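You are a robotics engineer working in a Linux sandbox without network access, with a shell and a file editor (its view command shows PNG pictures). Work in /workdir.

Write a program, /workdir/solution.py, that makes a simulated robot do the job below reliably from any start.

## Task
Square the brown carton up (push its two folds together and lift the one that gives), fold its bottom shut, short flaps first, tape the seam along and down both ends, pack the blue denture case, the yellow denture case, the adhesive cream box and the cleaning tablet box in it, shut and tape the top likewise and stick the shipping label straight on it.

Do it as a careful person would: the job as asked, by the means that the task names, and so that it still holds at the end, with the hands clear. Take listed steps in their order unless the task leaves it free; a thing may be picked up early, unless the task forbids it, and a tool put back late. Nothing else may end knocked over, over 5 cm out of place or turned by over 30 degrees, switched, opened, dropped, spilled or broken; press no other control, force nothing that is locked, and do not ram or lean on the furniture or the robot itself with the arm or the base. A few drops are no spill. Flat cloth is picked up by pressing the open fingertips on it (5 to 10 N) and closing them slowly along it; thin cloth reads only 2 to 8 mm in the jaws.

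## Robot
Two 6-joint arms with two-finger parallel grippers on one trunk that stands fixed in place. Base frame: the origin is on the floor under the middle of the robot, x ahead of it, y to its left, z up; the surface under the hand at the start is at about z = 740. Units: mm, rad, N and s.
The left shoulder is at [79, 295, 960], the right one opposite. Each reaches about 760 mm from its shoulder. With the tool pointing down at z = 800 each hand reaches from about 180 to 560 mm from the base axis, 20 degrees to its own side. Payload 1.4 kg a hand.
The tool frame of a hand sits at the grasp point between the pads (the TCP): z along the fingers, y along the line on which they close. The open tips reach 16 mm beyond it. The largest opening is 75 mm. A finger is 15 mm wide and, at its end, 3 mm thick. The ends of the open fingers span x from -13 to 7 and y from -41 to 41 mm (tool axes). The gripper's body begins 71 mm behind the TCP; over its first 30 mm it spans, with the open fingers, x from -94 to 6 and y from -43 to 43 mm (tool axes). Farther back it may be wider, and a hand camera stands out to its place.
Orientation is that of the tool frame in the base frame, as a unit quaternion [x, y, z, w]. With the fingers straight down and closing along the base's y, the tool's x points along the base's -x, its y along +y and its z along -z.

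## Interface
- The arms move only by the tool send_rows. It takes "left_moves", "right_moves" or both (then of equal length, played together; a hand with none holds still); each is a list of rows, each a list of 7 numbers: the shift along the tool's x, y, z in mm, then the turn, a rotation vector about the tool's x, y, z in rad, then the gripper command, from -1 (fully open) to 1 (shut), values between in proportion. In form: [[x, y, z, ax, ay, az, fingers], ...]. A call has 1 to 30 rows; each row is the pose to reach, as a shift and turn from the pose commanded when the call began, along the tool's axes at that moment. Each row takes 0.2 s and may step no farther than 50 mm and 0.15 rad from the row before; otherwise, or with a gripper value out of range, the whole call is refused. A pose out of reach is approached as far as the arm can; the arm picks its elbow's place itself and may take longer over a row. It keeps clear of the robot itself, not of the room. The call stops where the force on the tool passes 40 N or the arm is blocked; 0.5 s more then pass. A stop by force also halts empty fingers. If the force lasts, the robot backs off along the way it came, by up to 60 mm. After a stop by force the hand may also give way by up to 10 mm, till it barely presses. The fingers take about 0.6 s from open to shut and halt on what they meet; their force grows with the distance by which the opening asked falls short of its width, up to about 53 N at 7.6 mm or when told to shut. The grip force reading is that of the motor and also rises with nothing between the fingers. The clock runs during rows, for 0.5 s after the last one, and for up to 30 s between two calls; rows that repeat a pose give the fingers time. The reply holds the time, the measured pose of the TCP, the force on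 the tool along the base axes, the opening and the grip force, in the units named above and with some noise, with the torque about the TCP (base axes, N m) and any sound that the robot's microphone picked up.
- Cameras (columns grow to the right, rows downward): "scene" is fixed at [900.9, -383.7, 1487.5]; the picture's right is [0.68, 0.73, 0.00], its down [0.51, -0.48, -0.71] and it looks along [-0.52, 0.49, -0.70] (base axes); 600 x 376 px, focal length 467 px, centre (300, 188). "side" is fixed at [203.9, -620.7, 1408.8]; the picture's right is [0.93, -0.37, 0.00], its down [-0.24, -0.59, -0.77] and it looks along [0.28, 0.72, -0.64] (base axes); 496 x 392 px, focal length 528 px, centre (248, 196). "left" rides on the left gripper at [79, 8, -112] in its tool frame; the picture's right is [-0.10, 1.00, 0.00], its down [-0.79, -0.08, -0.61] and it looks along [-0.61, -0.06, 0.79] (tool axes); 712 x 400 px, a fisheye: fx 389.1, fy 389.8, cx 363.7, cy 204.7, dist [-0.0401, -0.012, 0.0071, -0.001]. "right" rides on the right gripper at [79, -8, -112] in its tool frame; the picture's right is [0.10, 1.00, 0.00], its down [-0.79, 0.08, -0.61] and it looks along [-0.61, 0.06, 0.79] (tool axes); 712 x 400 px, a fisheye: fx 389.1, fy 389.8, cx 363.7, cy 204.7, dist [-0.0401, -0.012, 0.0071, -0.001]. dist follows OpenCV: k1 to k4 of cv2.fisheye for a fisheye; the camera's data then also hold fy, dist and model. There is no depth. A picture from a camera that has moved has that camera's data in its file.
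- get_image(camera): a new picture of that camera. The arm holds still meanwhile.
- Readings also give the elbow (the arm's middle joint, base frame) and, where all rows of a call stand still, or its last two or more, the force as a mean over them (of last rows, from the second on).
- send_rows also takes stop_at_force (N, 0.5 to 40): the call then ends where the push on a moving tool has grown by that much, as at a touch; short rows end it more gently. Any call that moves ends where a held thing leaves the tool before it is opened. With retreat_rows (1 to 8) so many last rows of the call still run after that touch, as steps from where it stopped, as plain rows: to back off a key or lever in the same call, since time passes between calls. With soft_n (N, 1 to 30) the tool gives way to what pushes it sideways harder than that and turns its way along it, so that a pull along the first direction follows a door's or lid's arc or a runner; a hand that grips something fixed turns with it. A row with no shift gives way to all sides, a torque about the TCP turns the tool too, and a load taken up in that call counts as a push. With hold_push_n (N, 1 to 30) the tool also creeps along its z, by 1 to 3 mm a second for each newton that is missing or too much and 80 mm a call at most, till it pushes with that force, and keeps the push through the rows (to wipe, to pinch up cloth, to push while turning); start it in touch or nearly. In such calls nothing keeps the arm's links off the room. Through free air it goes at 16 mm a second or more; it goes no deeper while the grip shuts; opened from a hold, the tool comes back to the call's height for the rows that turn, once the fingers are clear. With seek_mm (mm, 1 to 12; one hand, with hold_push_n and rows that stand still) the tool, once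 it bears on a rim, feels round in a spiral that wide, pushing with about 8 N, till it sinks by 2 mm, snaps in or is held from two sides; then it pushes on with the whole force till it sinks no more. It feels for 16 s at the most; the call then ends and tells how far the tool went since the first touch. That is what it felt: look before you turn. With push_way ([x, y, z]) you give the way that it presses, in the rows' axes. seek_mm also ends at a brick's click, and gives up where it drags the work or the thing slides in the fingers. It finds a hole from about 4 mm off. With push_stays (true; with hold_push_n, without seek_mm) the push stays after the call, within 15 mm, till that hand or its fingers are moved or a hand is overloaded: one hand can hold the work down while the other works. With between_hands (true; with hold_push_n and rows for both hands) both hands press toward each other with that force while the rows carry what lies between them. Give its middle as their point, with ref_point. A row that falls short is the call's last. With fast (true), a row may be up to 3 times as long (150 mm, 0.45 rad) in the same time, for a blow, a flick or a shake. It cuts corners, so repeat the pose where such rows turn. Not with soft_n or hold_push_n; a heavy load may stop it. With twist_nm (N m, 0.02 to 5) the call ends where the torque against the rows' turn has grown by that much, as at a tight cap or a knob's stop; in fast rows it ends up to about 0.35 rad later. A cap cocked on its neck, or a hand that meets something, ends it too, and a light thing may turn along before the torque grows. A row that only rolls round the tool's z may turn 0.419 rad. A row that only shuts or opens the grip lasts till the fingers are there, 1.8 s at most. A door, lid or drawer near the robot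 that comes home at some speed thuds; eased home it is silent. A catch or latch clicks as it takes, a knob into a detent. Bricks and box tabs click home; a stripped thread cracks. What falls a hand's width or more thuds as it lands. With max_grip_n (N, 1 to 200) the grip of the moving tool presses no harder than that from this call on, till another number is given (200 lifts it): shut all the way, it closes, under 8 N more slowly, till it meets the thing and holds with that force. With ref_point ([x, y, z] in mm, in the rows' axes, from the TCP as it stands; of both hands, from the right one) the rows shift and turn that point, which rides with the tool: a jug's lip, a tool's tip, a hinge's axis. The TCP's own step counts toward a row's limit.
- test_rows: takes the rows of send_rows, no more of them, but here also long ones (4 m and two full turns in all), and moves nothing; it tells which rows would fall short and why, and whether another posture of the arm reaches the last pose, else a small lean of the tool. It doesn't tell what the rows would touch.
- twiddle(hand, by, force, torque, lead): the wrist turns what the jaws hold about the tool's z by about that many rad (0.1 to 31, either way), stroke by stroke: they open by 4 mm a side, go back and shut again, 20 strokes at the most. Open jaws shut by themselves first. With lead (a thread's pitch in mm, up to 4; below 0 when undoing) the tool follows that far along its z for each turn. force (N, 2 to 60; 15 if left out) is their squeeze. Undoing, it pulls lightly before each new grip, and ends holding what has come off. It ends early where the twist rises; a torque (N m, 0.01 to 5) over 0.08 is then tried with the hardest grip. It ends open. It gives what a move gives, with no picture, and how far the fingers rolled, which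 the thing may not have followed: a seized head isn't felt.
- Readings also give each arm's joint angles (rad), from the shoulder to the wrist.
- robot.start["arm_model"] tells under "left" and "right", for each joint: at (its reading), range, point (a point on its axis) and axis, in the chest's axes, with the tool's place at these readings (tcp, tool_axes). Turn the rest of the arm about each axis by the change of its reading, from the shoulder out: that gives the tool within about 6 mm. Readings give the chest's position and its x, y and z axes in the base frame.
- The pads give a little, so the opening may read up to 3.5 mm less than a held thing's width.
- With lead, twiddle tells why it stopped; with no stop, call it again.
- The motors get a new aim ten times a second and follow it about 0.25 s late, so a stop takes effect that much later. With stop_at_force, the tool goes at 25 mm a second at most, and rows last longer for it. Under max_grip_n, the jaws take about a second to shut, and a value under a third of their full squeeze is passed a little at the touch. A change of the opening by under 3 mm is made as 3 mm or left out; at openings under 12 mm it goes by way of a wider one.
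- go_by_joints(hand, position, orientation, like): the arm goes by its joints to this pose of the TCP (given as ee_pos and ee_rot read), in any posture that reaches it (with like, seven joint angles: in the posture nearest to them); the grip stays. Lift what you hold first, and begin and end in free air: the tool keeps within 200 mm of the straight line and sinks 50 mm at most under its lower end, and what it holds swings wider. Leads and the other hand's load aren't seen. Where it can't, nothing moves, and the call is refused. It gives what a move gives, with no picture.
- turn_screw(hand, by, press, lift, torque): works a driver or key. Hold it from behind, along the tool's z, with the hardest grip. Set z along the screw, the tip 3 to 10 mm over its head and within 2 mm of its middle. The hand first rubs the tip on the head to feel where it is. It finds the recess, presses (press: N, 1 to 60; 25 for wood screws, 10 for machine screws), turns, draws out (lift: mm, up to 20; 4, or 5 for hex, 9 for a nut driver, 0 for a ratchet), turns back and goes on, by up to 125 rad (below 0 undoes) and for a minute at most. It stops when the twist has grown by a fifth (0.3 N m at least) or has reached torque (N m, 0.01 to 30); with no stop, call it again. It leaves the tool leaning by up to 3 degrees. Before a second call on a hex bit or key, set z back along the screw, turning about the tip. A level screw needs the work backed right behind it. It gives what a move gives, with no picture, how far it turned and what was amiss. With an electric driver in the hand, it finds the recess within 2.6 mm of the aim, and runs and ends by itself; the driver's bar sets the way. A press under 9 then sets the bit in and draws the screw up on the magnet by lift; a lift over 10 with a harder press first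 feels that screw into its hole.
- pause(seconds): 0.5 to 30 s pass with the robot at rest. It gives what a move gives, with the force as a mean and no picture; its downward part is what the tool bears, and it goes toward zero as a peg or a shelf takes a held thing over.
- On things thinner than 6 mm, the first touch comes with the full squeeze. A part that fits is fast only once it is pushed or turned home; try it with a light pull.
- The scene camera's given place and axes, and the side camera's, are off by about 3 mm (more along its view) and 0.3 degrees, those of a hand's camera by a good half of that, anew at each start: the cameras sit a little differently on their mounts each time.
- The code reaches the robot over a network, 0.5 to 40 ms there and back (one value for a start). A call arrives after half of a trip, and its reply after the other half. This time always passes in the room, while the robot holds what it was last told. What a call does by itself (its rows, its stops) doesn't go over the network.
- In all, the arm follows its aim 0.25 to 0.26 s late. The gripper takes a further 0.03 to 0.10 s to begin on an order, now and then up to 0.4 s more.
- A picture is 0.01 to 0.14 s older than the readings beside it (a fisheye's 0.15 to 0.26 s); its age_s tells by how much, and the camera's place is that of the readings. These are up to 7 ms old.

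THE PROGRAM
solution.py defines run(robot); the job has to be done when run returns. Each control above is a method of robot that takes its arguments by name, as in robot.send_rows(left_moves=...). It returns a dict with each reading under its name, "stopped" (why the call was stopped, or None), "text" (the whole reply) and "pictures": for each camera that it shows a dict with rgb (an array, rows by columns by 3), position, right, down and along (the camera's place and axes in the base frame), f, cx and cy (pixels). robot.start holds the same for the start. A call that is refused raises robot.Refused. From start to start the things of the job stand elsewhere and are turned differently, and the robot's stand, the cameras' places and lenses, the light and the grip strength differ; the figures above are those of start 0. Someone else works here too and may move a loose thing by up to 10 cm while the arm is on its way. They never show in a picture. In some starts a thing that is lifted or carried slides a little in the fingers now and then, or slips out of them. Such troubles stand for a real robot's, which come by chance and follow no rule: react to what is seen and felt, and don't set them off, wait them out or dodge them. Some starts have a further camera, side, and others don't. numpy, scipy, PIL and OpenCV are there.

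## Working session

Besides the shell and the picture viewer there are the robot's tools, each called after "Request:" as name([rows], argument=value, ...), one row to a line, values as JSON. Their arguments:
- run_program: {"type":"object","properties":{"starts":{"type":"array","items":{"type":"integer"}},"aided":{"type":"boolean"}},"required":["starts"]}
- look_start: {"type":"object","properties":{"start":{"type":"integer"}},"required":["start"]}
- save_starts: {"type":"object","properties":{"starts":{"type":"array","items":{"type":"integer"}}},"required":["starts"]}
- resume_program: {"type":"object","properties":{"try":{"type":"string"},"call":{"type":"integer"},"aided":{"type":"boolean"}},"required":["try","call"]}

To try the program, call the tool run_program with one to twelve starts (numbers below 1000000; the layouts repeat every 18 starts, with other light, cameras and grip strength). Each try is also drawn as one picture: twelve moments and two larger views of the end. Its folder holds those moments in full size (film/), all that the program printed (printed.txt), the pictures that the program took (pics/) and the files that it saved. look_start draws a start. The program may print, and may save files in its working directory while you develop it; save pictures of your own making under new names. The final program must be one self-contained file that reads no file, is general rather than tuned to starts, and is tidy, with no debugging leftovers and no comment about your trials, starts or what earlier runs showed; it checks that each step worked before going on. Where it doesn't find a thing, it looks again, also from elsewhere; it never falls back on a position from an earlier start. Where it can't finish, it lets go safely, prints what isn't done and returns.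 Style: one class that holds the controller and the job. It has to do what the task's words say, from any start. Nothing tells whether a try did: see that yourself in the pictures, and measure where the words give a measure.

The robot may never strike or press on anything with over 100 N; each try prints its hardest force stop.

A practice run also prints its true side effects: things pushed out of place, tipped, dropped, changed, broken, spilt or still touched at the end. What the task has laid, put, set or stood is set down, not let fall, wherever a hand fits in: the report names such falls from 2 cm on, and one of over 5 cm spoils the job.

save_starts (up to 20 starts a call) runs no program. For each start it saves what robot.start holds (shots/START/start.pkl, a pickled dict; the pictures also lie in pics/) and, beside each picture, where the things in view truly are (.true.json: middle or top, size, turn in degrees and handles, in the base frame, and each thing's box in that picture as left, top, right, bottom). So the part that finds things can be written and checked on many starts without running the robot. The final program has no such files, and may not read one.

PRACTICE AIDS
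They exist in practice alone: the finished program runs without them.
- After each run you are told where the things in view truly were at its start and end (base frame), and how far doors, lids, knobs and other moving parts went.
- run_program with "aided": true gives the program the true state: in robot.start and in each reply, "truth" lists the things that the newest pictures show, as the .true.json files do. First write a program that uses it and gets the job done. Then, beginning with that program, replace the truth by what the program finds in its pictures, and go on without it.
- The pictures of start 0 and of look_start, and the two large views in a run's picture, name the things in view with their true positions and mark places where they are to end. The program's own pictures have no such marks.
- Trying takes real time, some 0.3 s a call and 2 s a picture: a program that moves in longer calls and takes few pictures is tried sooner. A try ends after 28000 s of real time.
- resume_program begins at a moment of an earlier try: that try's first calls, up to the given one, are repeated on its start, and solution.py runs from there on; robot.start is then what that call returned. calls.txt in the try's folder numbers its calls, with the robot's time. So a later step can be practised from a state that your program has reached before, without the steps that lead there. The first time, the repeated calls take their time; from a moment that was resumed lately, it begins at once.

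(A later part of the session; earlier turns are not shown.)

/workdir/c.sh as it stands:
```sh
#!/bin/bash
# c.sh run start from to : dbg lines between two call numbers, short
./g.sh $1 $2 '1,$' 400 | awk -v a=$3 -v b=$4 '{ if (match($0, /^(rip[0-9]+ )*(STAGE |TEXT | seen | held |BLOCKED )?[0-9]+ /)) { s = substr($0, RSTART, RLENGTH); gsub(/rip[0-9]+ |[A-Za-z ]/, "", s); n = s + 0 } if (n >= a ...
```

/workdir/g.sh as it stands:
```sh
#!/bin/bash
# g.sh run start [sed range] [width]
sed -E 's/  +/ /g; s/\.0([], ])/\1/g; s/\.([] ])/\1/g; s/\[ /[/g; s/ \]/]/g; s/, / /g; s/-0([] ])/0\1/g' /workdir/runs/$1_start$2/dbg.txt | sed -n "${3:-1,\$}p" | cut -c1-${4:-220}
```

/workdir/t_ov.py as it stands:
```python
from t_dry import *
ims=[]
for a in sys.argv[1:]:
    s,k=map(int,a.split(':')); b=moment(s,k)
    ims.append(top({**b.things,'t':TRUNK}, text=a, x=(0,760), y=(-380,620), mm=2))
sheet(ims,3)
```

```bash
cd /workdir && ./c.sh 096 174 440 520 200; echo ------; ./c.sh 096 156 440 580 200
```

```text
441 tape [362 210 901] -145 |l [119 0 62] e [-2 0 -2] 0 F [0 0 0]
442 tape [362 210 901] -145 |l [120 1 43] e [-1 1 3] 0 F [0 0 0]
443 tape [362 210 901] -145 |l [115 2 36] e [4 2 -2] 1 F [0 0 0]
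r 444 tape [362 210 901] -145 |l [114 3 35] e [4 3 -3] 1 F [-5 -1 0]
r 447 tape [362 210 901] -145 |l [114 -1 17] e [4 -1 5] 2 F [-5 -2 -2]
swing 9
r TEXT 451 heard: snap
455 tape [360 211 901] -145 |l [117 1 11] e [5 1 -1] 1 F [-4 0 0]
TAPED rr / rrr / rrrrrrr / rr / rS
 seen 475 carton q88 [361 204 858] 34 err [-1 -1 1] [0 0 1] shear -0.3 +0 flaps [90 90 90 89] [0 -9 0 2]
STAGE 475 695s the carton doesn't turn over
pinch 34.6 [367.9 217.1 30.1 31.2 37.5 175.6 45.5 44.4 97.4 68] 25.8
 20.7 19.8 143.4 12.3 -20.7
481 gap 146 [363 203 901] -145 |l [-35 72 -6] e [-4 -1 -1] 1 F [1 -10 0] |r [-28 -74 -2] e [3 -1 3] 1 F [-2 7 0]
483 gap 147 [374 208 928] -148 |l [-33 71 3] e [-1 -2 -1] 1 F [1 -9 0] |r [-30 -76 2] e [1 -3 -1] 0 F [-1 9 0]
485 gap 147 [388 217 927] -149 |l [-30 70 11] e [0 -3 0] 0 F [1 -9 0] |r [-29 -77 8] e [0 -4 -3] 1 F [-2 9 1]
487 gap 146 [389 220 889] -167 t87 |l [-25 71 17] e [0 -2 -2] 1 F [1 -9 1] |r [-29 -76 20] e [-4 -2 1] 1 F [0 9 1]
489 gap 147 [391 221 877] 99 t88 |l [-20 69 25] e [0 -4 0] 0 F [1 -9 1] |r [-22 -78 25] e [-2 -5 0] 1 F [0 9 0]
491 gap 147 [-11 -78 -6] t88 |l [-13 70 29] e [0 -4 0] 1 F [0 -9 0] |r [-13 -78 30] e [0 -4 1] 1 F [0 9 1]
493 gap 146 [-4 -79 7] |l [-10 67 42] e [-5 -7 11] 3 F [1 -9 -2] |r [-4 -79 42] e [1 -6 11] 1 F [0 10 -1]
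 seen 503 carton q90 [340 217 838] 115 err [-2 2 0] [0 0 1] shear -0.3 -1 flaps [90 90 90 89] [0 0 0 1]
STAGE 503 744s the carton doesn't turn over
pinch 34.6 [393.3 127.9 33.2 37.6 30 180.4 58.5 41 99.3 70.4] -6.2
 9.4 9.4 142.9 0.3 -36.4
TEXT 506 left hand out of reach approached as far as the arm can: row 13 (row 13: the arm would meet the robot's body; short by 6 mm and 0.07 rad)
TEXT 508 left hand out of reach approached as far as the arm can: row 3 (row 3: the arm would meet the robot's body; short by 6 mm and 0.052 rad)
STAGE 509 767s TROUBLE the left arm is stopped on its way
TEXT 513 left hand out of reach approached as far as the arm can: row 1 (row 1: the arm would meet the robot's body; short by 11 mm and 0 rad)
------
441 tape [370 207 901] -158 |l [121 0 63] e [0 0 -1] 0 F [8 -1 10]
442 tape [370 207 901] -158 |l [120 2 40] e [-1 2 0] 1 F [12 -3 15]
443 tape [370 207 901] -158 |l [113 2 27] e [2 2 -11] 1 F [13 -5 17]
r 444 tape [370 207 901] -158 |l [113 1 31] e [3 1 -7] 3 F [10 -7 16]
447 tape [370 207 901] -158 |l [113 0 17] e [3 0 5] 4 F [10 -6 15]
swing 6
r TEXT 452 heard: snap
455 tape [370 207 901] -158 |l [115 -1 12] e [3 -1 0] 1 F [0 -3 16]
TAPED r / S rrr / Srr / rrr / rrrrrrrr / r / rS
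 seen 476 carton q92 [363 196 858] 23 err [-1 0 1] [0 0 0] shear -0.6 +0 flaps [90 90 90 89] [0 -1 -2 1]
STAGE 476 692s the carton doesn't turn over
pinch 22.8 [357.5 231.2 20 31.1 30.3 161.5 45.1 33.1 102 69] 24.3
 24.7 24.4 142.6 10 -28.2
482 gap 147 [363 199 901] -157 |l [-38 75 -7] e [-7 2 -2] 2 F [-1 -8 4] |r [-27 -72 -2] e [4 2 3] 1 F [-3 7 1]
485 gap 148 [380 207 923] -164 t91 |l [-27 78 3] e [4 4 0] 2 F [0 -10 0] |r [-32 -71 1] e [-1 2 -2] 0 F [0 9 -1]
487 gap 147 [385 217 925] -161 |l [-32 76 11] e [-3 3 0] 2 F [0 -9 2] |r [-29 -72 8] e [0 2 -3] 1 F [-2 8 2]
489 gap 148 [390 224 924] -166 t87 |l [-25 76 18] e [1 3 -1] 2 F [1 -8 3] |r [-28 -72 18] e [-3 1 0] 0 F [-1 8 0]
491 gap 148 [396 232 909] -167 t87 |l [-20 76 25] e [0 3 0] 2 F [1 -9 0] |r [-21 -73 23] e [-1 1 -1] 1 F [-1 8 1]
493 gap 148 [404 240 889] -168 t87 |l [-11 74 32] e [2 1 3] 2 F [1 -9 1] |r [-11 -74 29] e [2 -1 0] 2 F [-2 8 1]
495 gap 147 [4 -72 6] t88 |l [-5 75 37] e [0 1 6] 2 F [1 -10 -1] |r [-2 -72 36] e [3 1 5] 2 F [-1 8 0]
 seen 505 carton q87 [340 231 839] 112 err [-1 0 0] [-1 0 0] shear -0.6 +1 flaps [90 90 90 89] [0 0 0 1]
STAGE 505 740s the carton doesn't turn over
pinch 25.3 [400 134 25.9 35.2 33.8 175.8 55 46.4 102.6 73.8] 1.5
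 14.3 14.4 143.3 1.5 -36.0
511 gap 146 [381 249 838] -59 t91 |l [-37 72 2] e [-2 -1 2] 1 F [0 -10 0] |r [-31 -74 1] e [4 -1 1] 1 F [1 10 0]
513 gap 147 [390 233 850] 26 |l [-34 74 10] e [0 1 1] 1 F [0 -9 -1] |r [-33 -73 11] e [1 1 2] 1 F [0 10 0]
515 gap 147 [399 215 843] 27 t88 |l [-30 76 15] e [1 3 -3] 2 F [0 -9 1] |r [-31 -72 19] e [-1 2 1] 1 F [0 9 0]
517 gap 147 [408 197 830] 24 |l [-24 73 26] e [1 0 1] 1 F [0 -9 0] |r [-25 -74 25] e [0 -1 0] 2 F [0 8 0]
519 gap 147 [416 180 811] 26 t89 |l [-18 73 30] e [0 -1 0] 1 F [0 -8 1] |r [-16 -75 29] e [2 -1 -1] 2 F [-1 8 0]
521 gap 147 [420 164 793] 25 |l [-9 73 41] e [0 0 7] 0 F [-1 -10 -2] |r [-7 -74 39] e [2 -1 5] 2 F [0 9 -1]
523 gap 147 [424 147 791] 26 |l [-5 75 43] e [-5 2 8] 2 F [1 -10 -5] |r [2 -72 34] e [2 2 -1] 1 F [0 8 -2]
 seen 533 carton q66 [390 128 821] -172 err [10 6 -30] [-6 21 18] shear -0.6 +1 flaps [90 90 90 89] [0 0 0 1]
 seen 540 carton q62 [390 128 821] -172 err [10 6 -30] [-6 20 18] shear -0.6 +1 flaps [90 90 0 0] [0 0 90 90]
 seen 548 carton q68 [390 128 821] -172 err [10 6 -30] [-6 21 18] shear -0.6 +1 flaps [90 90 90 89] [0 0 0 1]
watch left [440 7.8 17.6 -53.8] 9.5
 seen 556 carton q68 [390 128 821] -172 err [10 6 -30] [-6 20 18] shear -0.6 +1 flaps [90 90 0 0] [0 0 90 90]
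STAGE 556 826s TROUBLE the carton isn't found
 seen 567 carton q69 [390 128 821] -172 err [10 6 -30] [-6 21 18] shear -0.6 +1 flaps [90 90 90 89] [0 0 0 1]
 seen 574 carton q61 [390 128 821] -172 err [10 6 -30] [-6 20 18] shear -0.6 +1 flaps [90 90 0 0] [0 0 90 90]
```

```bash
cd /workdir && ls runs/096_start156/ runs/096_start156/pics | tail -50; python3 t_pic.py 2 1 096_start156:533 096_start156:505 2>&1 | tail -3; cat t_pic.py; cat t_pi.py; cat t_dry.py
```

```text
669_side.json
669_side.png
670_scene.json
670_scene.png
676_left.json
676_left.png
677_right.json
677_right.png
678_scene.json
678_scene.png
679_side.json
679_side.png
683_left.json
683_left.png
684_right.json
684_right.png
685_scene.json
685_scene.png
686_side.json
686_side.png
691_left.json
691_left.png
692_right.json
692_right.png
693_scene.json
693_scene.png
694_side.json
694_side.png
699_left.json
699_left.png
700_right.json
700_right.png
701_scene.json
701_scene.png
702_side.json
702_side.png
703_side.json
703_side.png
704_scene.json
704_scene.png
709_left.json
709_left.png
732_left.json
732_left.png
733_right.json
733_right.png
734_scene.json
734_scene.png
735_side.json
735_side.png
"""t_pic.py cols scale run:call[:x0,y0,x1,y1] ... pictures by call number"""
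import sys,glob,cv2,numpy as np
ims=[]
for a in sys.argv[3:]:
    run,n,*crop=a.split(':'); calls=[int(l.split()[0]) for l in open('runs/%s/calls.txt'%run) if 'get_image' in l]
    im=cv2.imread(sorted(glob.glob('runs/%s/pics/*.png'%run),key=lambda p:int(p.split('/')[-1].split('_')[0]))[calls.index(int(n))-len(calls)])
    if crop:
        x0,y0,x1,y1=map(int,crop[0].split(',')); im=cv2.resize(im[y0:y1,x0:x1],None,fx=400/(y1-y0),fy=400/(y1-y0),interpolation=cv2.INTER_CUBIC)
    ims.append(im)
cols=int(sys.argv[1]); h,w=max(i.shape[0] for i in ims),max(i.shape[1] for i in ims); out=np.zeros((h*-(-len(ims)//cols),w*cols,3),np.uint8)
for k,i in enumerate(ims): out[k//cols*h:k//cols*h+i.shape[0],k%cols*w:k%cols*w+i.shape[1]]=i
cv2.imwrite('v/a.png',cv2.resize(out,None,fx=float(sys.argv[2]),fy=float(sys.argv[2]),interpolation=cv2.INTER_AREA))
from t_dry import *
import re
for run in sys.argv[1:]:
    St=states(run); L=open('runs/%s/dbg.txt'%run).read(); print(run, re.findall(r"pinch.*\] (\S+)",L)[:2])
    c=int(re.search(r"STAGE (\d+) \S+ the carton doesn't turn over",L)[1])
    b=at(St,c+1); t=time.time()
    for k in range(2):
        p,_=b.plan_tumbling(); b.put_carton(row(p[:2],-1))
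print(time.time()-t)
"""Plans the whole job on true layouts, with an ideal robot and perfect sight."""
from lib import *
import time
def ideal(s):
    b = layout(s); r = b.robot
    b.spot = lambda name, v: b.put(name, b.at[name]) or True; b.look = lambda *a: [{'clear nearby': 0}] * 2; r.text = 'heard: rip'; b.noted = lambda *a: setattr(b, 'calls', 0)
    b.spot_carton = lambda v: True; b.fit = lambda name, model, guess, *a: (vec(*guess), 0.6); b.show = b.lab = b.peek = lambda *a: None
    def square(h):
        flat = flat_under(*b.at['carton'][0][:2], heading(-b.at['carton'][1][:, 2])); _, place, slide, _ = b.plan_squaring(flat); b.shear = 0
        b.put_carton(lying(within(place, (-slide * EY, EYE)), 90))
    b.square = square; tape = b.tape; b.tape = lambda: tape() + 10
    for n in GOODS: S.EVER[n] = dict(centre=np.zeros(3), tilt=0)
    b.point = lambda hand, spot=TIP: within(b.goal[hand], (spot, EYE))[0]; b.behind = lambda h: 0; b.correct = lambda h: None; b.press = lambda *a: None
    return b
def dry(s, first=1, last=11):
    b = ideal(s)
    for k in range(first, min(last, 10)):
        pickle.dump({k: v for k, v in vars(b).items() if not callable(v)}, open('/workdir/dry/%d_%d.pkl' % (s, k), 'wb'))
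        S.FIRST, S.LAST = k, k + 1 + (k == 9 and last > 10); b.work()
    return b
def moment(s, k):
    b = ideal(s); vars(b).update(pickle.load(open('/workdir/dry/%d_%d.pkl' % (s, k), 'rb'))); return b
def why(b, hand, path, opening, without=(), extra={}):
    sp = b.spheres(hand, path, opening); q = motor_angles(hand, rows(path), b.error[hand])[0]
    out = {'margin': (sp[2].min(), q[sp[2].argmin()].round()), 'table': ((sp[0][..., 2] - sp[1]).min() - TABLE, '')}
    for n, bs in {**b.things, 'trunk': TRUNK, **extra}.items():
        if bs and n not in without:
            g = np.array([box_gap(sp, x) for x in bs]); k = np.unravel_index(g.argmin(), g.shape); out[n] = (g.min(), 'box %d row %d sph %d' % (k[0], k[-2], k[-1]))
    print(hand, *['%s %.1f %s;' % (n[:8], *v) for n, v in sorted(out.items(), key=lambda t: t[1][0])[:5]])
if __name__ == '__main__':
    for s in map(int, sys.argv[1:]):
        t = time.time(); print('start', s); b = dry(s); print(round(time.time() - t), 's real', round(b.robot.t), 's sim')
```

```bash
cd /workdir && grep -n get_image runs/096_start156/calls.txt | awk '$1+0>495 && $1+0<545' | cut -c1-80; python3 t_pic.py 2 1 096_start156:532 096_start156:533 096_start156:504 096_start156:505; python3 t_ov.py 12:1 >/dev/null 2>&1; cp v/a.png v/b.png;  python3 t_pic.py 2 1 096_start156:532 096_start156:533 096_start156:504 096_start156:505
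```

```text
502:502 740.3 s get_image
503:503 740.4 s get_image
504:504 740.5 s get_image
505:505 740.5 s get_image
530:530 790.4 s get_image
531:531 790.5 s get_image
532:532 790.6 s get_image
533:533 790.6 s get_image
537:537 798.4 s get_image
538:538 798.5 s get_image
539:539 798.6 s get_image
540:540 798.6 s get_image
```

View /workdir/v/a.png

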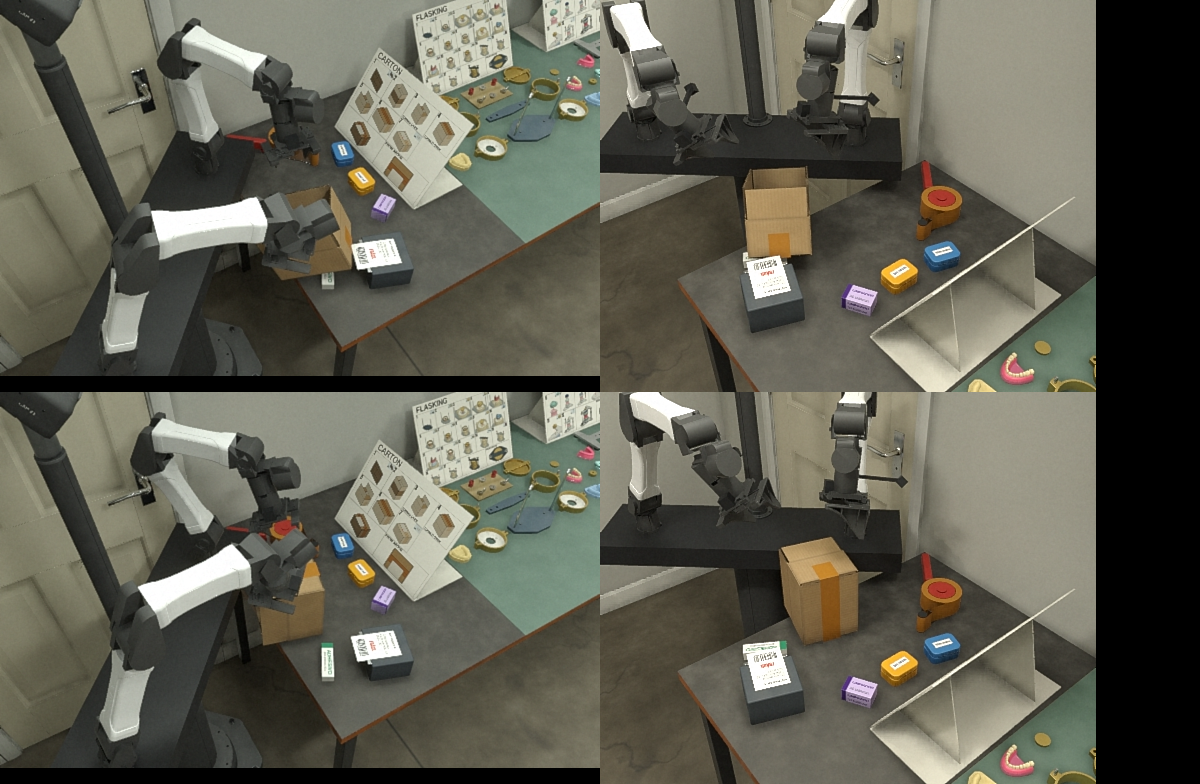

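View /workdir/v/b.png

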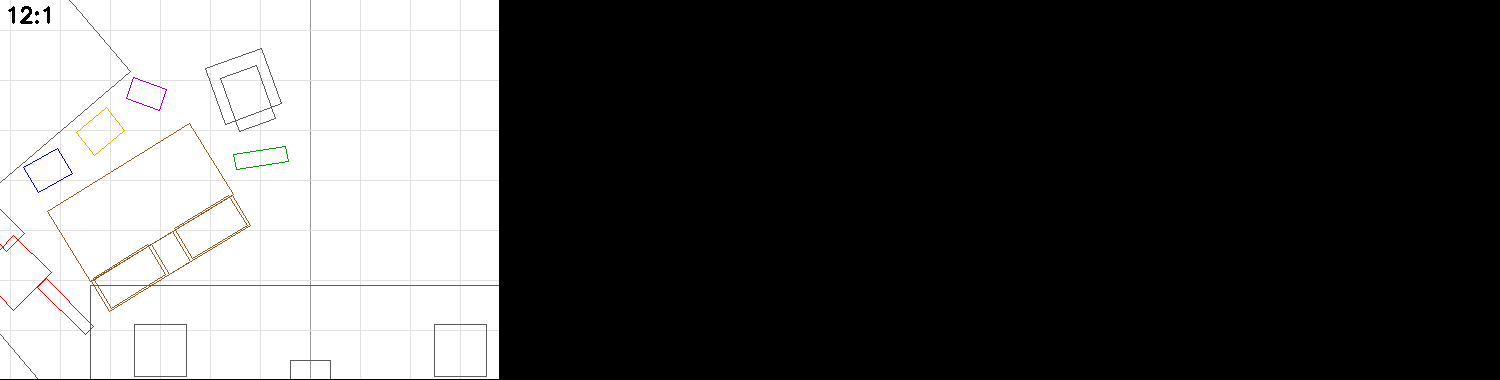

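```bash
cd /workdir && cat f/70_pack.py f/30_look.py
```

```text
    # Packing

    def plan_taking(self, name, room, freedom, rest, *bounds):
        """The best way to pick a box up and to do the rest. freedom limits how far the jaws are off its middle, lean, tilt and twist.
        Gives the room to spare, the hand, its opening and its path, and what rest gives besides its own room and its liking."""
        box, plans = within(self.at[name], HULLS[name][0]), []
        half, wide = box[2], min(75, 2 * box[2][1] + 14 + freedom[3])
        for hand, facing, flip in itertools.product(HANDS, (0, 180), (0, 180)):
            def plan(along, lean, tilt, twist, *way):
                grip = tool_at(vec(along, 0, half[2] - 12 - abs(tilt) * half[1] / 90), turn(EY, lean) @ frame(-EZ, EY))
                path = within((box[0], box[1] @ turn(EZ, facing + twist) @ turn(EX, tilt)), grip)
                path = shifted(withdrawn(path, vec(60, 14, 0, 20)), times(vec(0, 0, 0, 45), EZ))
                arm = self.spheres(hand, path, wide)
                own = least(self.gaps(arm, room, table=TABLE - 5).min(-1) - 3, 3 * box_gap(arm, box)[:, 1:3].min((-1, -2)) - 9, 12)
                spare, liking, *more = rest(hand, arm, grip, flip, tilt, *way)
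                return own + spare + liking - (abs(along) / 8 + abs(lean) / 20 + abs(tilt) / 4 + abs(twist) / 6)[:, 0], least(own, spare), path, *more

            if size((box[0] - vec(60, 300 * SIDE[hand], 0))[:2]) < 760:
                rival = max([-10] + [other[0] for other in plans])
                way, best = search(lambda *way: plan(*way)[0], *((-most, most) for most in freedom), *bounds, crowd=64, rounds=16, rival=rival)
                _, (spare,), *paths = plan(*way[:, None, None])
                plans.append((best, spare, hand, wide, *((places[0], axes[0]) for places, axes in map(rows, paths))))
                if getattr(self, "loud", 0): say("    ", hand, facing, flip, way.round(), best, spare)  #DEV
        if not plans:
            raise RuntimeError(f"the {name} is out of reach")
        return max(plans, key=lambda plan: plan[0])[1:]

    def setting_room(self, hand, name, grip, laid, boxes):
        """The room to spare for a box that goes along a path, and for the hand that holds it."""
        arm = self.spheres(hand, within(laid, grip), GOODS[name][1] + 8)
        return least(3 * self.gaps(arm, boxes, table=TABLE - 5).min(-1) - 3, clearance(outline(laid, GOODS[name] / 2, 2), boxes) + 4, 12)

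    def plan_packing(self, name):
        carton, (*slot, yaw, play), half, out = self.at["carton"], SLOTS[name], GOODS[name] / 2, np.linspace(0, 1, 6)
        boxes = self.room(name, "carton") + walls(carton)

        def rest(hand, arm, grip, flip, slant, tilt, pitch, slide, *entry):
            axes = turn(EZ, yaw + flip) @ spin(vec(tilt * (1 - out / 2), pitch, 0))
            low = np.maximum(apply(np.abs(axes), half)[..., 2] + 2, half[2] + (16 if slot[2] < -40 else 8))
            places = times(1 - out, vec(*slot) + times(slide, turn(EZ, yaw)[:, 0])) + times(out, vec(*entry, 135))
            laid = within(carton, (places + times(low, EZ), axes))
            return self.setting_room(hand, name, grip, laid, boxes), 0, within(laid, grip), laid

        return self.plan_taking(name, self.room(name), (15, 45, 6, 12), rest, (-27, 27), (-10, 10), (-play, play), (-50, 50), (-30, 30))

    def plan_fetching(self, name):
        """A way to set a box down where a hand can take it from straight above."""
        room, half = self.room(name), GOODS[name] / 2

        def rest(hand, arm, grip, flip, tilt, u, v, yaw):
            laid = resting(within(self.bench, (vec(u, v, vec(2, 60)), EYE))[0], turn(EZ, yaw + flip) @ turn(EX, tilt / 2), half)
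            above = np.max([self.gaps(self.spheres(either, (laid[0][:, :1], leaning(0, 0, yaw + vec(0, 180))), 75), room, table=0) for either in HANDS], (0, 2))
            spare = least(self.setting_room(hand, name, grip, laid, [grown(box, 12) for box in room]), self.on_bench(outline(laid, half, 2)))
            return spare, least(above, 25), within(laid, grip), laid

        return self.plan_taking(name, room, LOOSE_GRIP, rest, (-120, 150), (-340, 300), (-110, 110))

    def packing_place(self, name):
        """A place for the open carton between the arms, which leaves a hand room to take that box and lets it reach in."""
        *slot, twist, _ = SLOTS[name]

        def rest(hand, arm, grip, flip, tilt, x, y, yaw):
            place, axes = level(x, y, yaw, self.at["carton"][0][2]), turn(EZ, twist + flip)
            laid = within(place, (slot + times(vec(30, 165), EZ), axes @ turn(EX, np.clip(slot @ axes[:, 1], -22, 22))))
            reach = self.spheres(hand, within(laid, (grip[0], frame(-EZ, EY))))[2].min(-1).clip(-20, 10)
            spare = least(self.carton_room(x, y, yaw), clearance(arm, [grown(body(place, 118), vec(0, 18, 0))]), 20)
            return spare, reach - 10 - (np.hypot(x - 340, y - 50) / 15 + abs(yaw - 39) / 4 + apart(place, self.at["carton"]) / 15)[:, 0], place

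        return row(self.plan_taking(name, self.room(name, "carton"), LOOSE_GRIP, rest, (290, 480), (-160, 300), (10, 70))[-1], 0)

    def plan_box(self, name, needed):
        """The way into the carton if it has the needed room, else perhaps one to a better place; and which of them it is.
        The carton is moved first where that helps."""
        spare, *plan = self.plan_packing(name)
        say("plan", name, plan[0], spare)  #DEV
        if spare < 5:
            self.bring_carton(self.packing_place(name))
            self.open_wide()
            spare, *plan = self.plan_packing(name)
            say("plan", name, plan[0], spare)  #DEV
        if spare < needed:
            easier, *other = self.plan_fetching(name)
            say("fetch", other[0], easier)  #DEV
            if easier > max(spare + 2, -16):
                return *other, False
        if spare < -12:
            raise RuntimeError(f"there is no room to take the {name}")
        return *plan, True

    def carry(self, name, needed):
        """Takes a box into the carton, or to a better place. Tells whether it was let go in the carton."""
        hand, taking, setting, laid, packing = self.approach(name, lambda: self.plan_box(name, needed))
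        upper = np.arange(len(setting[0]) // 2, len(setting[0]))
        self.make_way(hand, row(setting, [-1, 0]))
        self.follow(20, **{hand: withdrawn(row(taking, 2), vec(55, 22))})
        self.move(5, **{hand: row(taking, 2)})
        for near in 0, 5, 8:
            self.settle(hand, rounds=int(self.behind(hand) > near))
        self.show("at " + name, hand[0], self.at[name])  #DEV
        if self.behind(hand) > 12 or not GOODS[name][2] - 6 < self.jaws(hand, 0, max_grip_n=12) < GOODS[name][1] + 12:
            say("MISSED", self.now[hand + "_opening"])  #DEV
            self.jaws(hand, 75, max_grip_n=200)
            self.move(**{hand: row(taking, 0)})
            return False
        say("width", self.now[hand + "_opening"])  #DEV
        self.hold(hand, name, within(inverse(row(setting, 0)), row(laid, 0)))
        self.move(8, **{hand: row(taking, 3)})
        if self.grips(hand):
            self.travel(hand, row(setting, -1))
        arrived = self.grips(hand)
        if arrived:
            self.settle(hand, rounds=1)
            if not (self.follow(30, **{hand: row(setting, upper[::-1])}) and self.move(9, **{hand: row(setting, 0)}) and self.behind(hand) < 22 - 2 * needed):
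                self.move(12, **{hand: row(setting, upper)})
                raise RuntimeError(f"the {name} doesn't go down")
            self.settle(hand, rounds=int(3 < self.behind(hand) < 14))
            self.show("down", hand[0], self.at["carton"])  #DEV
            self.peek(hand); say("     item", (EVER[name]["centre"] - row(laid, 0)[0]) @ self.at["carton"][1], EVER[name]["tilt"])  #DEV
            self.at[name] = level(*placing(row(laid, 0)), TABLE + SHAPES[name][1])
            self.jaws(hand, GOODS[name][1] + (8 if packing else 16))
            self.move(12, **{hand: setting})
        self.hold(hand, None)
        self.jaws(hand, GOODS[name][1] + 16, max_grip_n=200)
        return arrived and packing

    def spot_inside(self, name, views):
        """Where a box best shows in the carton, in the carton's axes, and how well."""
        x, y, under, yaw, _ = SLOTS[name]

        def pose(*place):
            return level(*place, under + SHAPES[name][1])

        place, quality = self.fit(name, lambda *place: shape(name, within(self.at["carton"], pose(*place))), (x, y, yaw), (45, 35, 40), views, walls(self.at["carton"]))
        say("     in", place, "q%d" % (100 * quality))  #DEV
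        return pose(*place), quality

    def pack(self):
        """The easiest of the three lower boxes goes in first; the last box lies on them."""
        self.open_wide()
        demands = {name: [-12, -12, -6, -3, 0, 3] for name in GOODS}
        while waiting := [name for name in GOODS if name not in self.load]:
            name = waiting[0] if len(waiting) < 3 else max(waiting[:-1], key=lambda name: self.plan_packing(name)[0])
            if not demands[name]:
                raise RuntimeError(f"the {name} can't be taken")
            self.stage(name)  #DEV
            packed = self.carry(name, demands[name].pop())
            pose, quality = self.spot_inside(name, self.seek("carton"))
            if packed or quality > SEEN:
                self.load[name], self.things[name] = pose, []
            else:
                self.seek(name)
            say("  inside", *(((EVER[n]["centre"] - self.at["carton"][0]) @ self.at["carton"][1]).round() for n in self.load), [round(EVER[n]["tilt"]) for n in self.load])  #DEV

    # Seeing

    def lens(self, hand, q, error):
        return within(true_pose(hand, q, error), (self.mount[hand][0] + error[11:14], spin(error[14:]) @ self.mount[hand][1]))

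    def view(self, camera):
        """The camera's latest picture at its true pose, with the arms marked as hiding what is behind them."""
        view = view_of(camera, self.now["pictures"][camera])
        if camera in HANDS:
            view["angles"] = solve(camera, within(view["pose"], inverse(self.mount[camera])))[0] + self.link_angles(camera) - self.angles(camera)
            view["pose"] = self.lens(camera, view["angles"], self.error[camera])
            finger = FINGER_RIM + (0, self.now[camera + "_opening"] / 2, 0)
            for rim in finger, finger * (1, -1, 1), PALM_RIM:
                cover_hull(view, self.point(camera, rim))
            view["clear nearby"] = view["clear"].copy()
        else:
            view["pose"] = shifted(view["pose"], self.offset[camera])
        for hand in HANDS:
            centres, radii, _ = self.spheres(hand, self.pose(hand), self.now[hand + "_opening"])
            own = 2 * len(FINGER) + len(PALM)
            shown = slice(own, own + len(self.carried[hand])) if hand == camera else slice(None)
            cover_spheres(view, centres[0, shown], radii[shown] + 7)
        self.keep(view)  #DEV
        return view

    def look(self, *cameras):
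        self.call("pause", seconds=0.5)
        TRUTH.clear()  #DEV
        views = []
        for camera in cameras or (*HANDS, *self.offset):
            self.call("get_image", camera=camera)
            views.append(self.view(camera))
        return views

    def balance(self, views):
        """Finds each camera's grey from how it shows the flat carton."""
        points = within(self.bench, (vec(*np.mgrid[-170:130:8, -220:220:8], 10).reshape(-1, 3), EYE))[0]
        for camera in {view["camera"] for view in views}:
            rgb = np.vstack([colour(view, to_pixels(view, points)) for view in views if view["camera"] == camera] + [np.tile(70 * CARD, (9, 1))])
            red, green, blue = rgb.T
            self.grey[camera] = np.median(rgb[(red > blue + 30) & (red > 1.25 * blue) & (red < 2.1 * blue) & (red < 1.35 * green)], 0) / CARD

    def hiding(self, name):
        """The boxes that may hide the thing, with what is in and on the carton."""
        return self.room(name) + [grown(within(within(self.at["carton"], pose), HULLS[other][-1]), 4) for other, pose in self.load.items()]

    def sight(self, view, points, hiding):
        """The colours at those points, and whether they are in plain view."""
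        pixels, rays, grey = to_pixels(view, points), points - view["pose"][0], self.grey[view["camera"]]
        plain = np.all([sample(view["clear"], pixels) > 0.99] + [entry(view["pose"][0], rays, box) > 1 for box in hiding], 0)
        return np.minimum(colour(view, pixels) / grey, 250 / grey.max()), plain

    def find(self, name, model, views):
        """The place and turn at which the thing's colour best fills its outline and no more, as seen from above."""
        boxes, room = model(0, 0, np.arange(0, 360, 10)), self.hiding(name)
        top = max(np.max(box[0][..., 2] + apply(abs(box[1]), box[2])[..., 2]) for box in boxes)
        grid = within(self.bench, (vec(*np.mgrid[-270:401:5, -470:471:5], top - TABLE - 3), EYE))[0]
        votes, count = -0.3, 0.6
        for view in views:
            rgb, plain = self.sight(view, grid.reshape(-1, 3), room)
            votes, count = votes + plain * likeness(rgb, name), count + plain
        chart, near = np.float32(votes / count).reshape(grid.shape[:2]), vec(*np.mgrid[-210:211:5, -210:211:5], 0)
        outlines = np.float32(meeting(1e5 * EZ, near.reshape(-1, 3) - 1e5 * EZ, boxes)).reshape(-1, *near.shape[:2])
        rings = [cv2.dilate(outline, None, iterations=3) - outline for outline in outlines]
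        filled = np.array([cv2.filter2D(chart, -1, outline / outline.sum() - 0.6 * ring / ring.sum()) for outline, ring in zip(outlines, rings)])
        k, i, j = np.argwhere(filled == filled[:, 20:-20, 20:-20].max())[0]
        return *grid[i, j, :2], wrap(10 * k + heading(self.bench[1][:, 0]))

    def fit(self, name, model, guess, spans, views, hiding=None):
        """The model's parameters at which its boxes best cover the thing's colour, and how well they do."""
        guess, spans, chance = vec(*guess), vec(*spans), np.random.default_rng(0)
        best, hiding = guess, self.hiding(name) if hiding is None else hiding

        def samples(reach, blur=4, count=2400):
            boxes = model(*(best + reach * spans * chance.uniform(-1, 1, (count // len(model(*best)), len(best)))).T)
            shares = chance.uniform(-2, 2, (len(boxes), count // len(boxes), 3)).clip(-1, 1)
            points = np.vstack([box[0] + apply(box[1], share * box[2]) for box, share in zip(boxes, shares)])
            points += chance.normal(0, blur, points.shape)
            for view in views:
                rgb, plain = self.sight(view, points, hiding)
                if plain.sum() > 9:
                    eye, worth = view["pose"][0], 1 if view["camera"] in HANDS else 0.5
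                    yield eye, points[plain] - eye, worth * likeness(rgb[plain], name)

        for reach in 1, 1, 0.5, 0.25, 0.12, 0.06:
            seen = list(samples(reach))
            for step in reach * np.diag(spans)[spans > 0]:
                tried = best + np.linspace(-1, 1, 9)[:, None] * step
                boxes = model(*tried.T)
                best = tried[np.argmax(sum(meeting(eye, rays, boxes) @ like for eye, rays, like in seen) - 8 * size((tried - guess) / (spans + 1e-9)) ** 2)]
        boxes = [shifted(box, 2 * CORNERS) for box in model(*best)]
        seen = [(meeting(eye, rays, boxes).mean(0), like) for eye, rays, like in samples(0, 9)]
        inside, outside = (sum(like[hit == side].sum() for hit, like in seen) / (30 + sum(abs(like[hit == side]).sum() for hit, like in seen)) for side in (1, 0))
        return best, (inside - outside) / 2

    def find_bench(self, views, near, span):
        """Finds the bench by its edges, and with it what stands round it."""
        def score(x, y, yaw):
            total = 0
            for view, (rim, across) in itertools.product(views, BENCH_RIMS):
                pixels = [to_pixels(view, within(level(x, y, yaw), (rim + side * width * across, EYE))[0]) for side in (-1, 1)]
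                step = np.subtract(*(np.log(colour(view, side) + 10) for side in pixels))
                plain = least(*(sample(view["clear"], side) for side in pixels))
                total = total + size(times(plain, np.clip(5 * step - 4 * step.mean(-1, keepdims=True), -0.3, 0.3)).mean(-2))
            return total

        for width, reach in (20, span), (7, (20, 20, 4)):
            near = search(score, *zip(np.subtract(near, reach), np.add(near, reach)))[0]
        self.bench = level(*near)
        self.things.update({name: [within(self.bench, box)] for name, box in FURNITURE.items()})
        self.balance(views)
        return near

    def watch(self, hand, target, *avoid, far=400):
        """Brings a free hand to its own side, clear of those spheres, with its camera on the target."""
        room, others = self.room(), [(centres, radii + 15) for centres, radii in map(all_of, (self.standing(OTHER[hand]), *avoid))]

        def score(away, *lean):
            pose = aimed(target, away, leaning(*lean))
            off = size(within(pose, (LENS, EYE))[0] - target - far * vec(-0.35, 0.5 * SIDE[hand], 0.8))
            return (least(self.gaps(self.spheres(hand, pose, 75), room, others), 45) - off / 8 - abs(lean[2]) / 10)[:, 0]

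        (away, *lean), best = search(score, (far - 60, far + 200), (-30, 70), (-60, 60), (-120, 120), crowd=48)
        say("watch", hand, vec(away, *lean), best) if best < 15 else 0  #DEV
        self.travel(hand, aimed(target, away, leaning(*lean)), 75)

    def survey(self, hand):
        """Pictures of the table from postures that differ as much as they can."""
        u, v, far, *lean = np.random.default_rng(0).uniform((-40, -200, 270, -50, -70, -180), (160, 240, 420, 80, 70, 180), (5000, 6)).T
        poses = aimed(within(self.bench, (vec(u, v, 0), EYE))[0], far, leaning(*lean), 28)
        free = np.flatnonzero(self.gaps(self.spheres(hand, poses), self.room(), [self.standing(OTHER[hand])]) > 35)
        q, chosen, views = motor_angles(hand, poses, self.error[hand])[0], [free[0]], []
        while len(chosen) < 14:
            chosen.append(free[size((q[free, None] - q[chosen]) * (2, 2, 2, 1.5, 1.5, 1)).min(1).argmax()])
        while chosen:
            nearest = chosen.pop(abs(q[chosen] - self.angles(hand)).max(1).argmin())
            self.travel(hand, row(poses, nearest), 0)
            views += self.look(hand)
        return views

    def calibrate(self, views):
        """Finds the arms' errors, and the wrist's play in each view, at which the rays to the same spots meet best."""
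        pairs, q = matches(views), np.reshape([view["angles"] for view in views], (2, -1, 6))

        def lenses(shares):
            poses = []
            for hand, angles, share in zip(HANDS, q.copy(), shares.reshape(2, -1)):
                self.error[hand] = arm_error(hand, self.home[hand], share[:len(USUAL_ERROR)])
                angles[:, 3:] += 0.12 * share[len(USUAL_ERROR):].reshape(-1, 3)
                poses.append(self.lens(hand, angles, self.error[hand]))
            return joined(*poses)

        steps = np.eye(2 * len(USUAL_ERROR) + 3 * len(views))
        shares = np.zeros(len(steps))
        for blur in 25, 12, 6, 3, 1.5, 0.8, 0.8:
            miss, likely = crossing(*lenses(shares), pairs)
            weight = likely / (blur + miss ** 2 / blur)
            slopes = np.array([crossing(*lenses(shares + step / 1000), pairs)[0] - miss for step in steps]) * 1000 * weight
            shares -= np.linalg.solve(slopes @ slopes.T + steps, slopes @ (miss * weight) + shares)
        for view, *pose in zip(views, *lenses(shares)):
            view["pose"] = pose
        say("pairs", len(pairs), (likely & (abs(miss) < 1.5)).sum(), "%.2f" % np.median(abs(miss[likely & (abs(miss) < 3)])))  #DEV
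```

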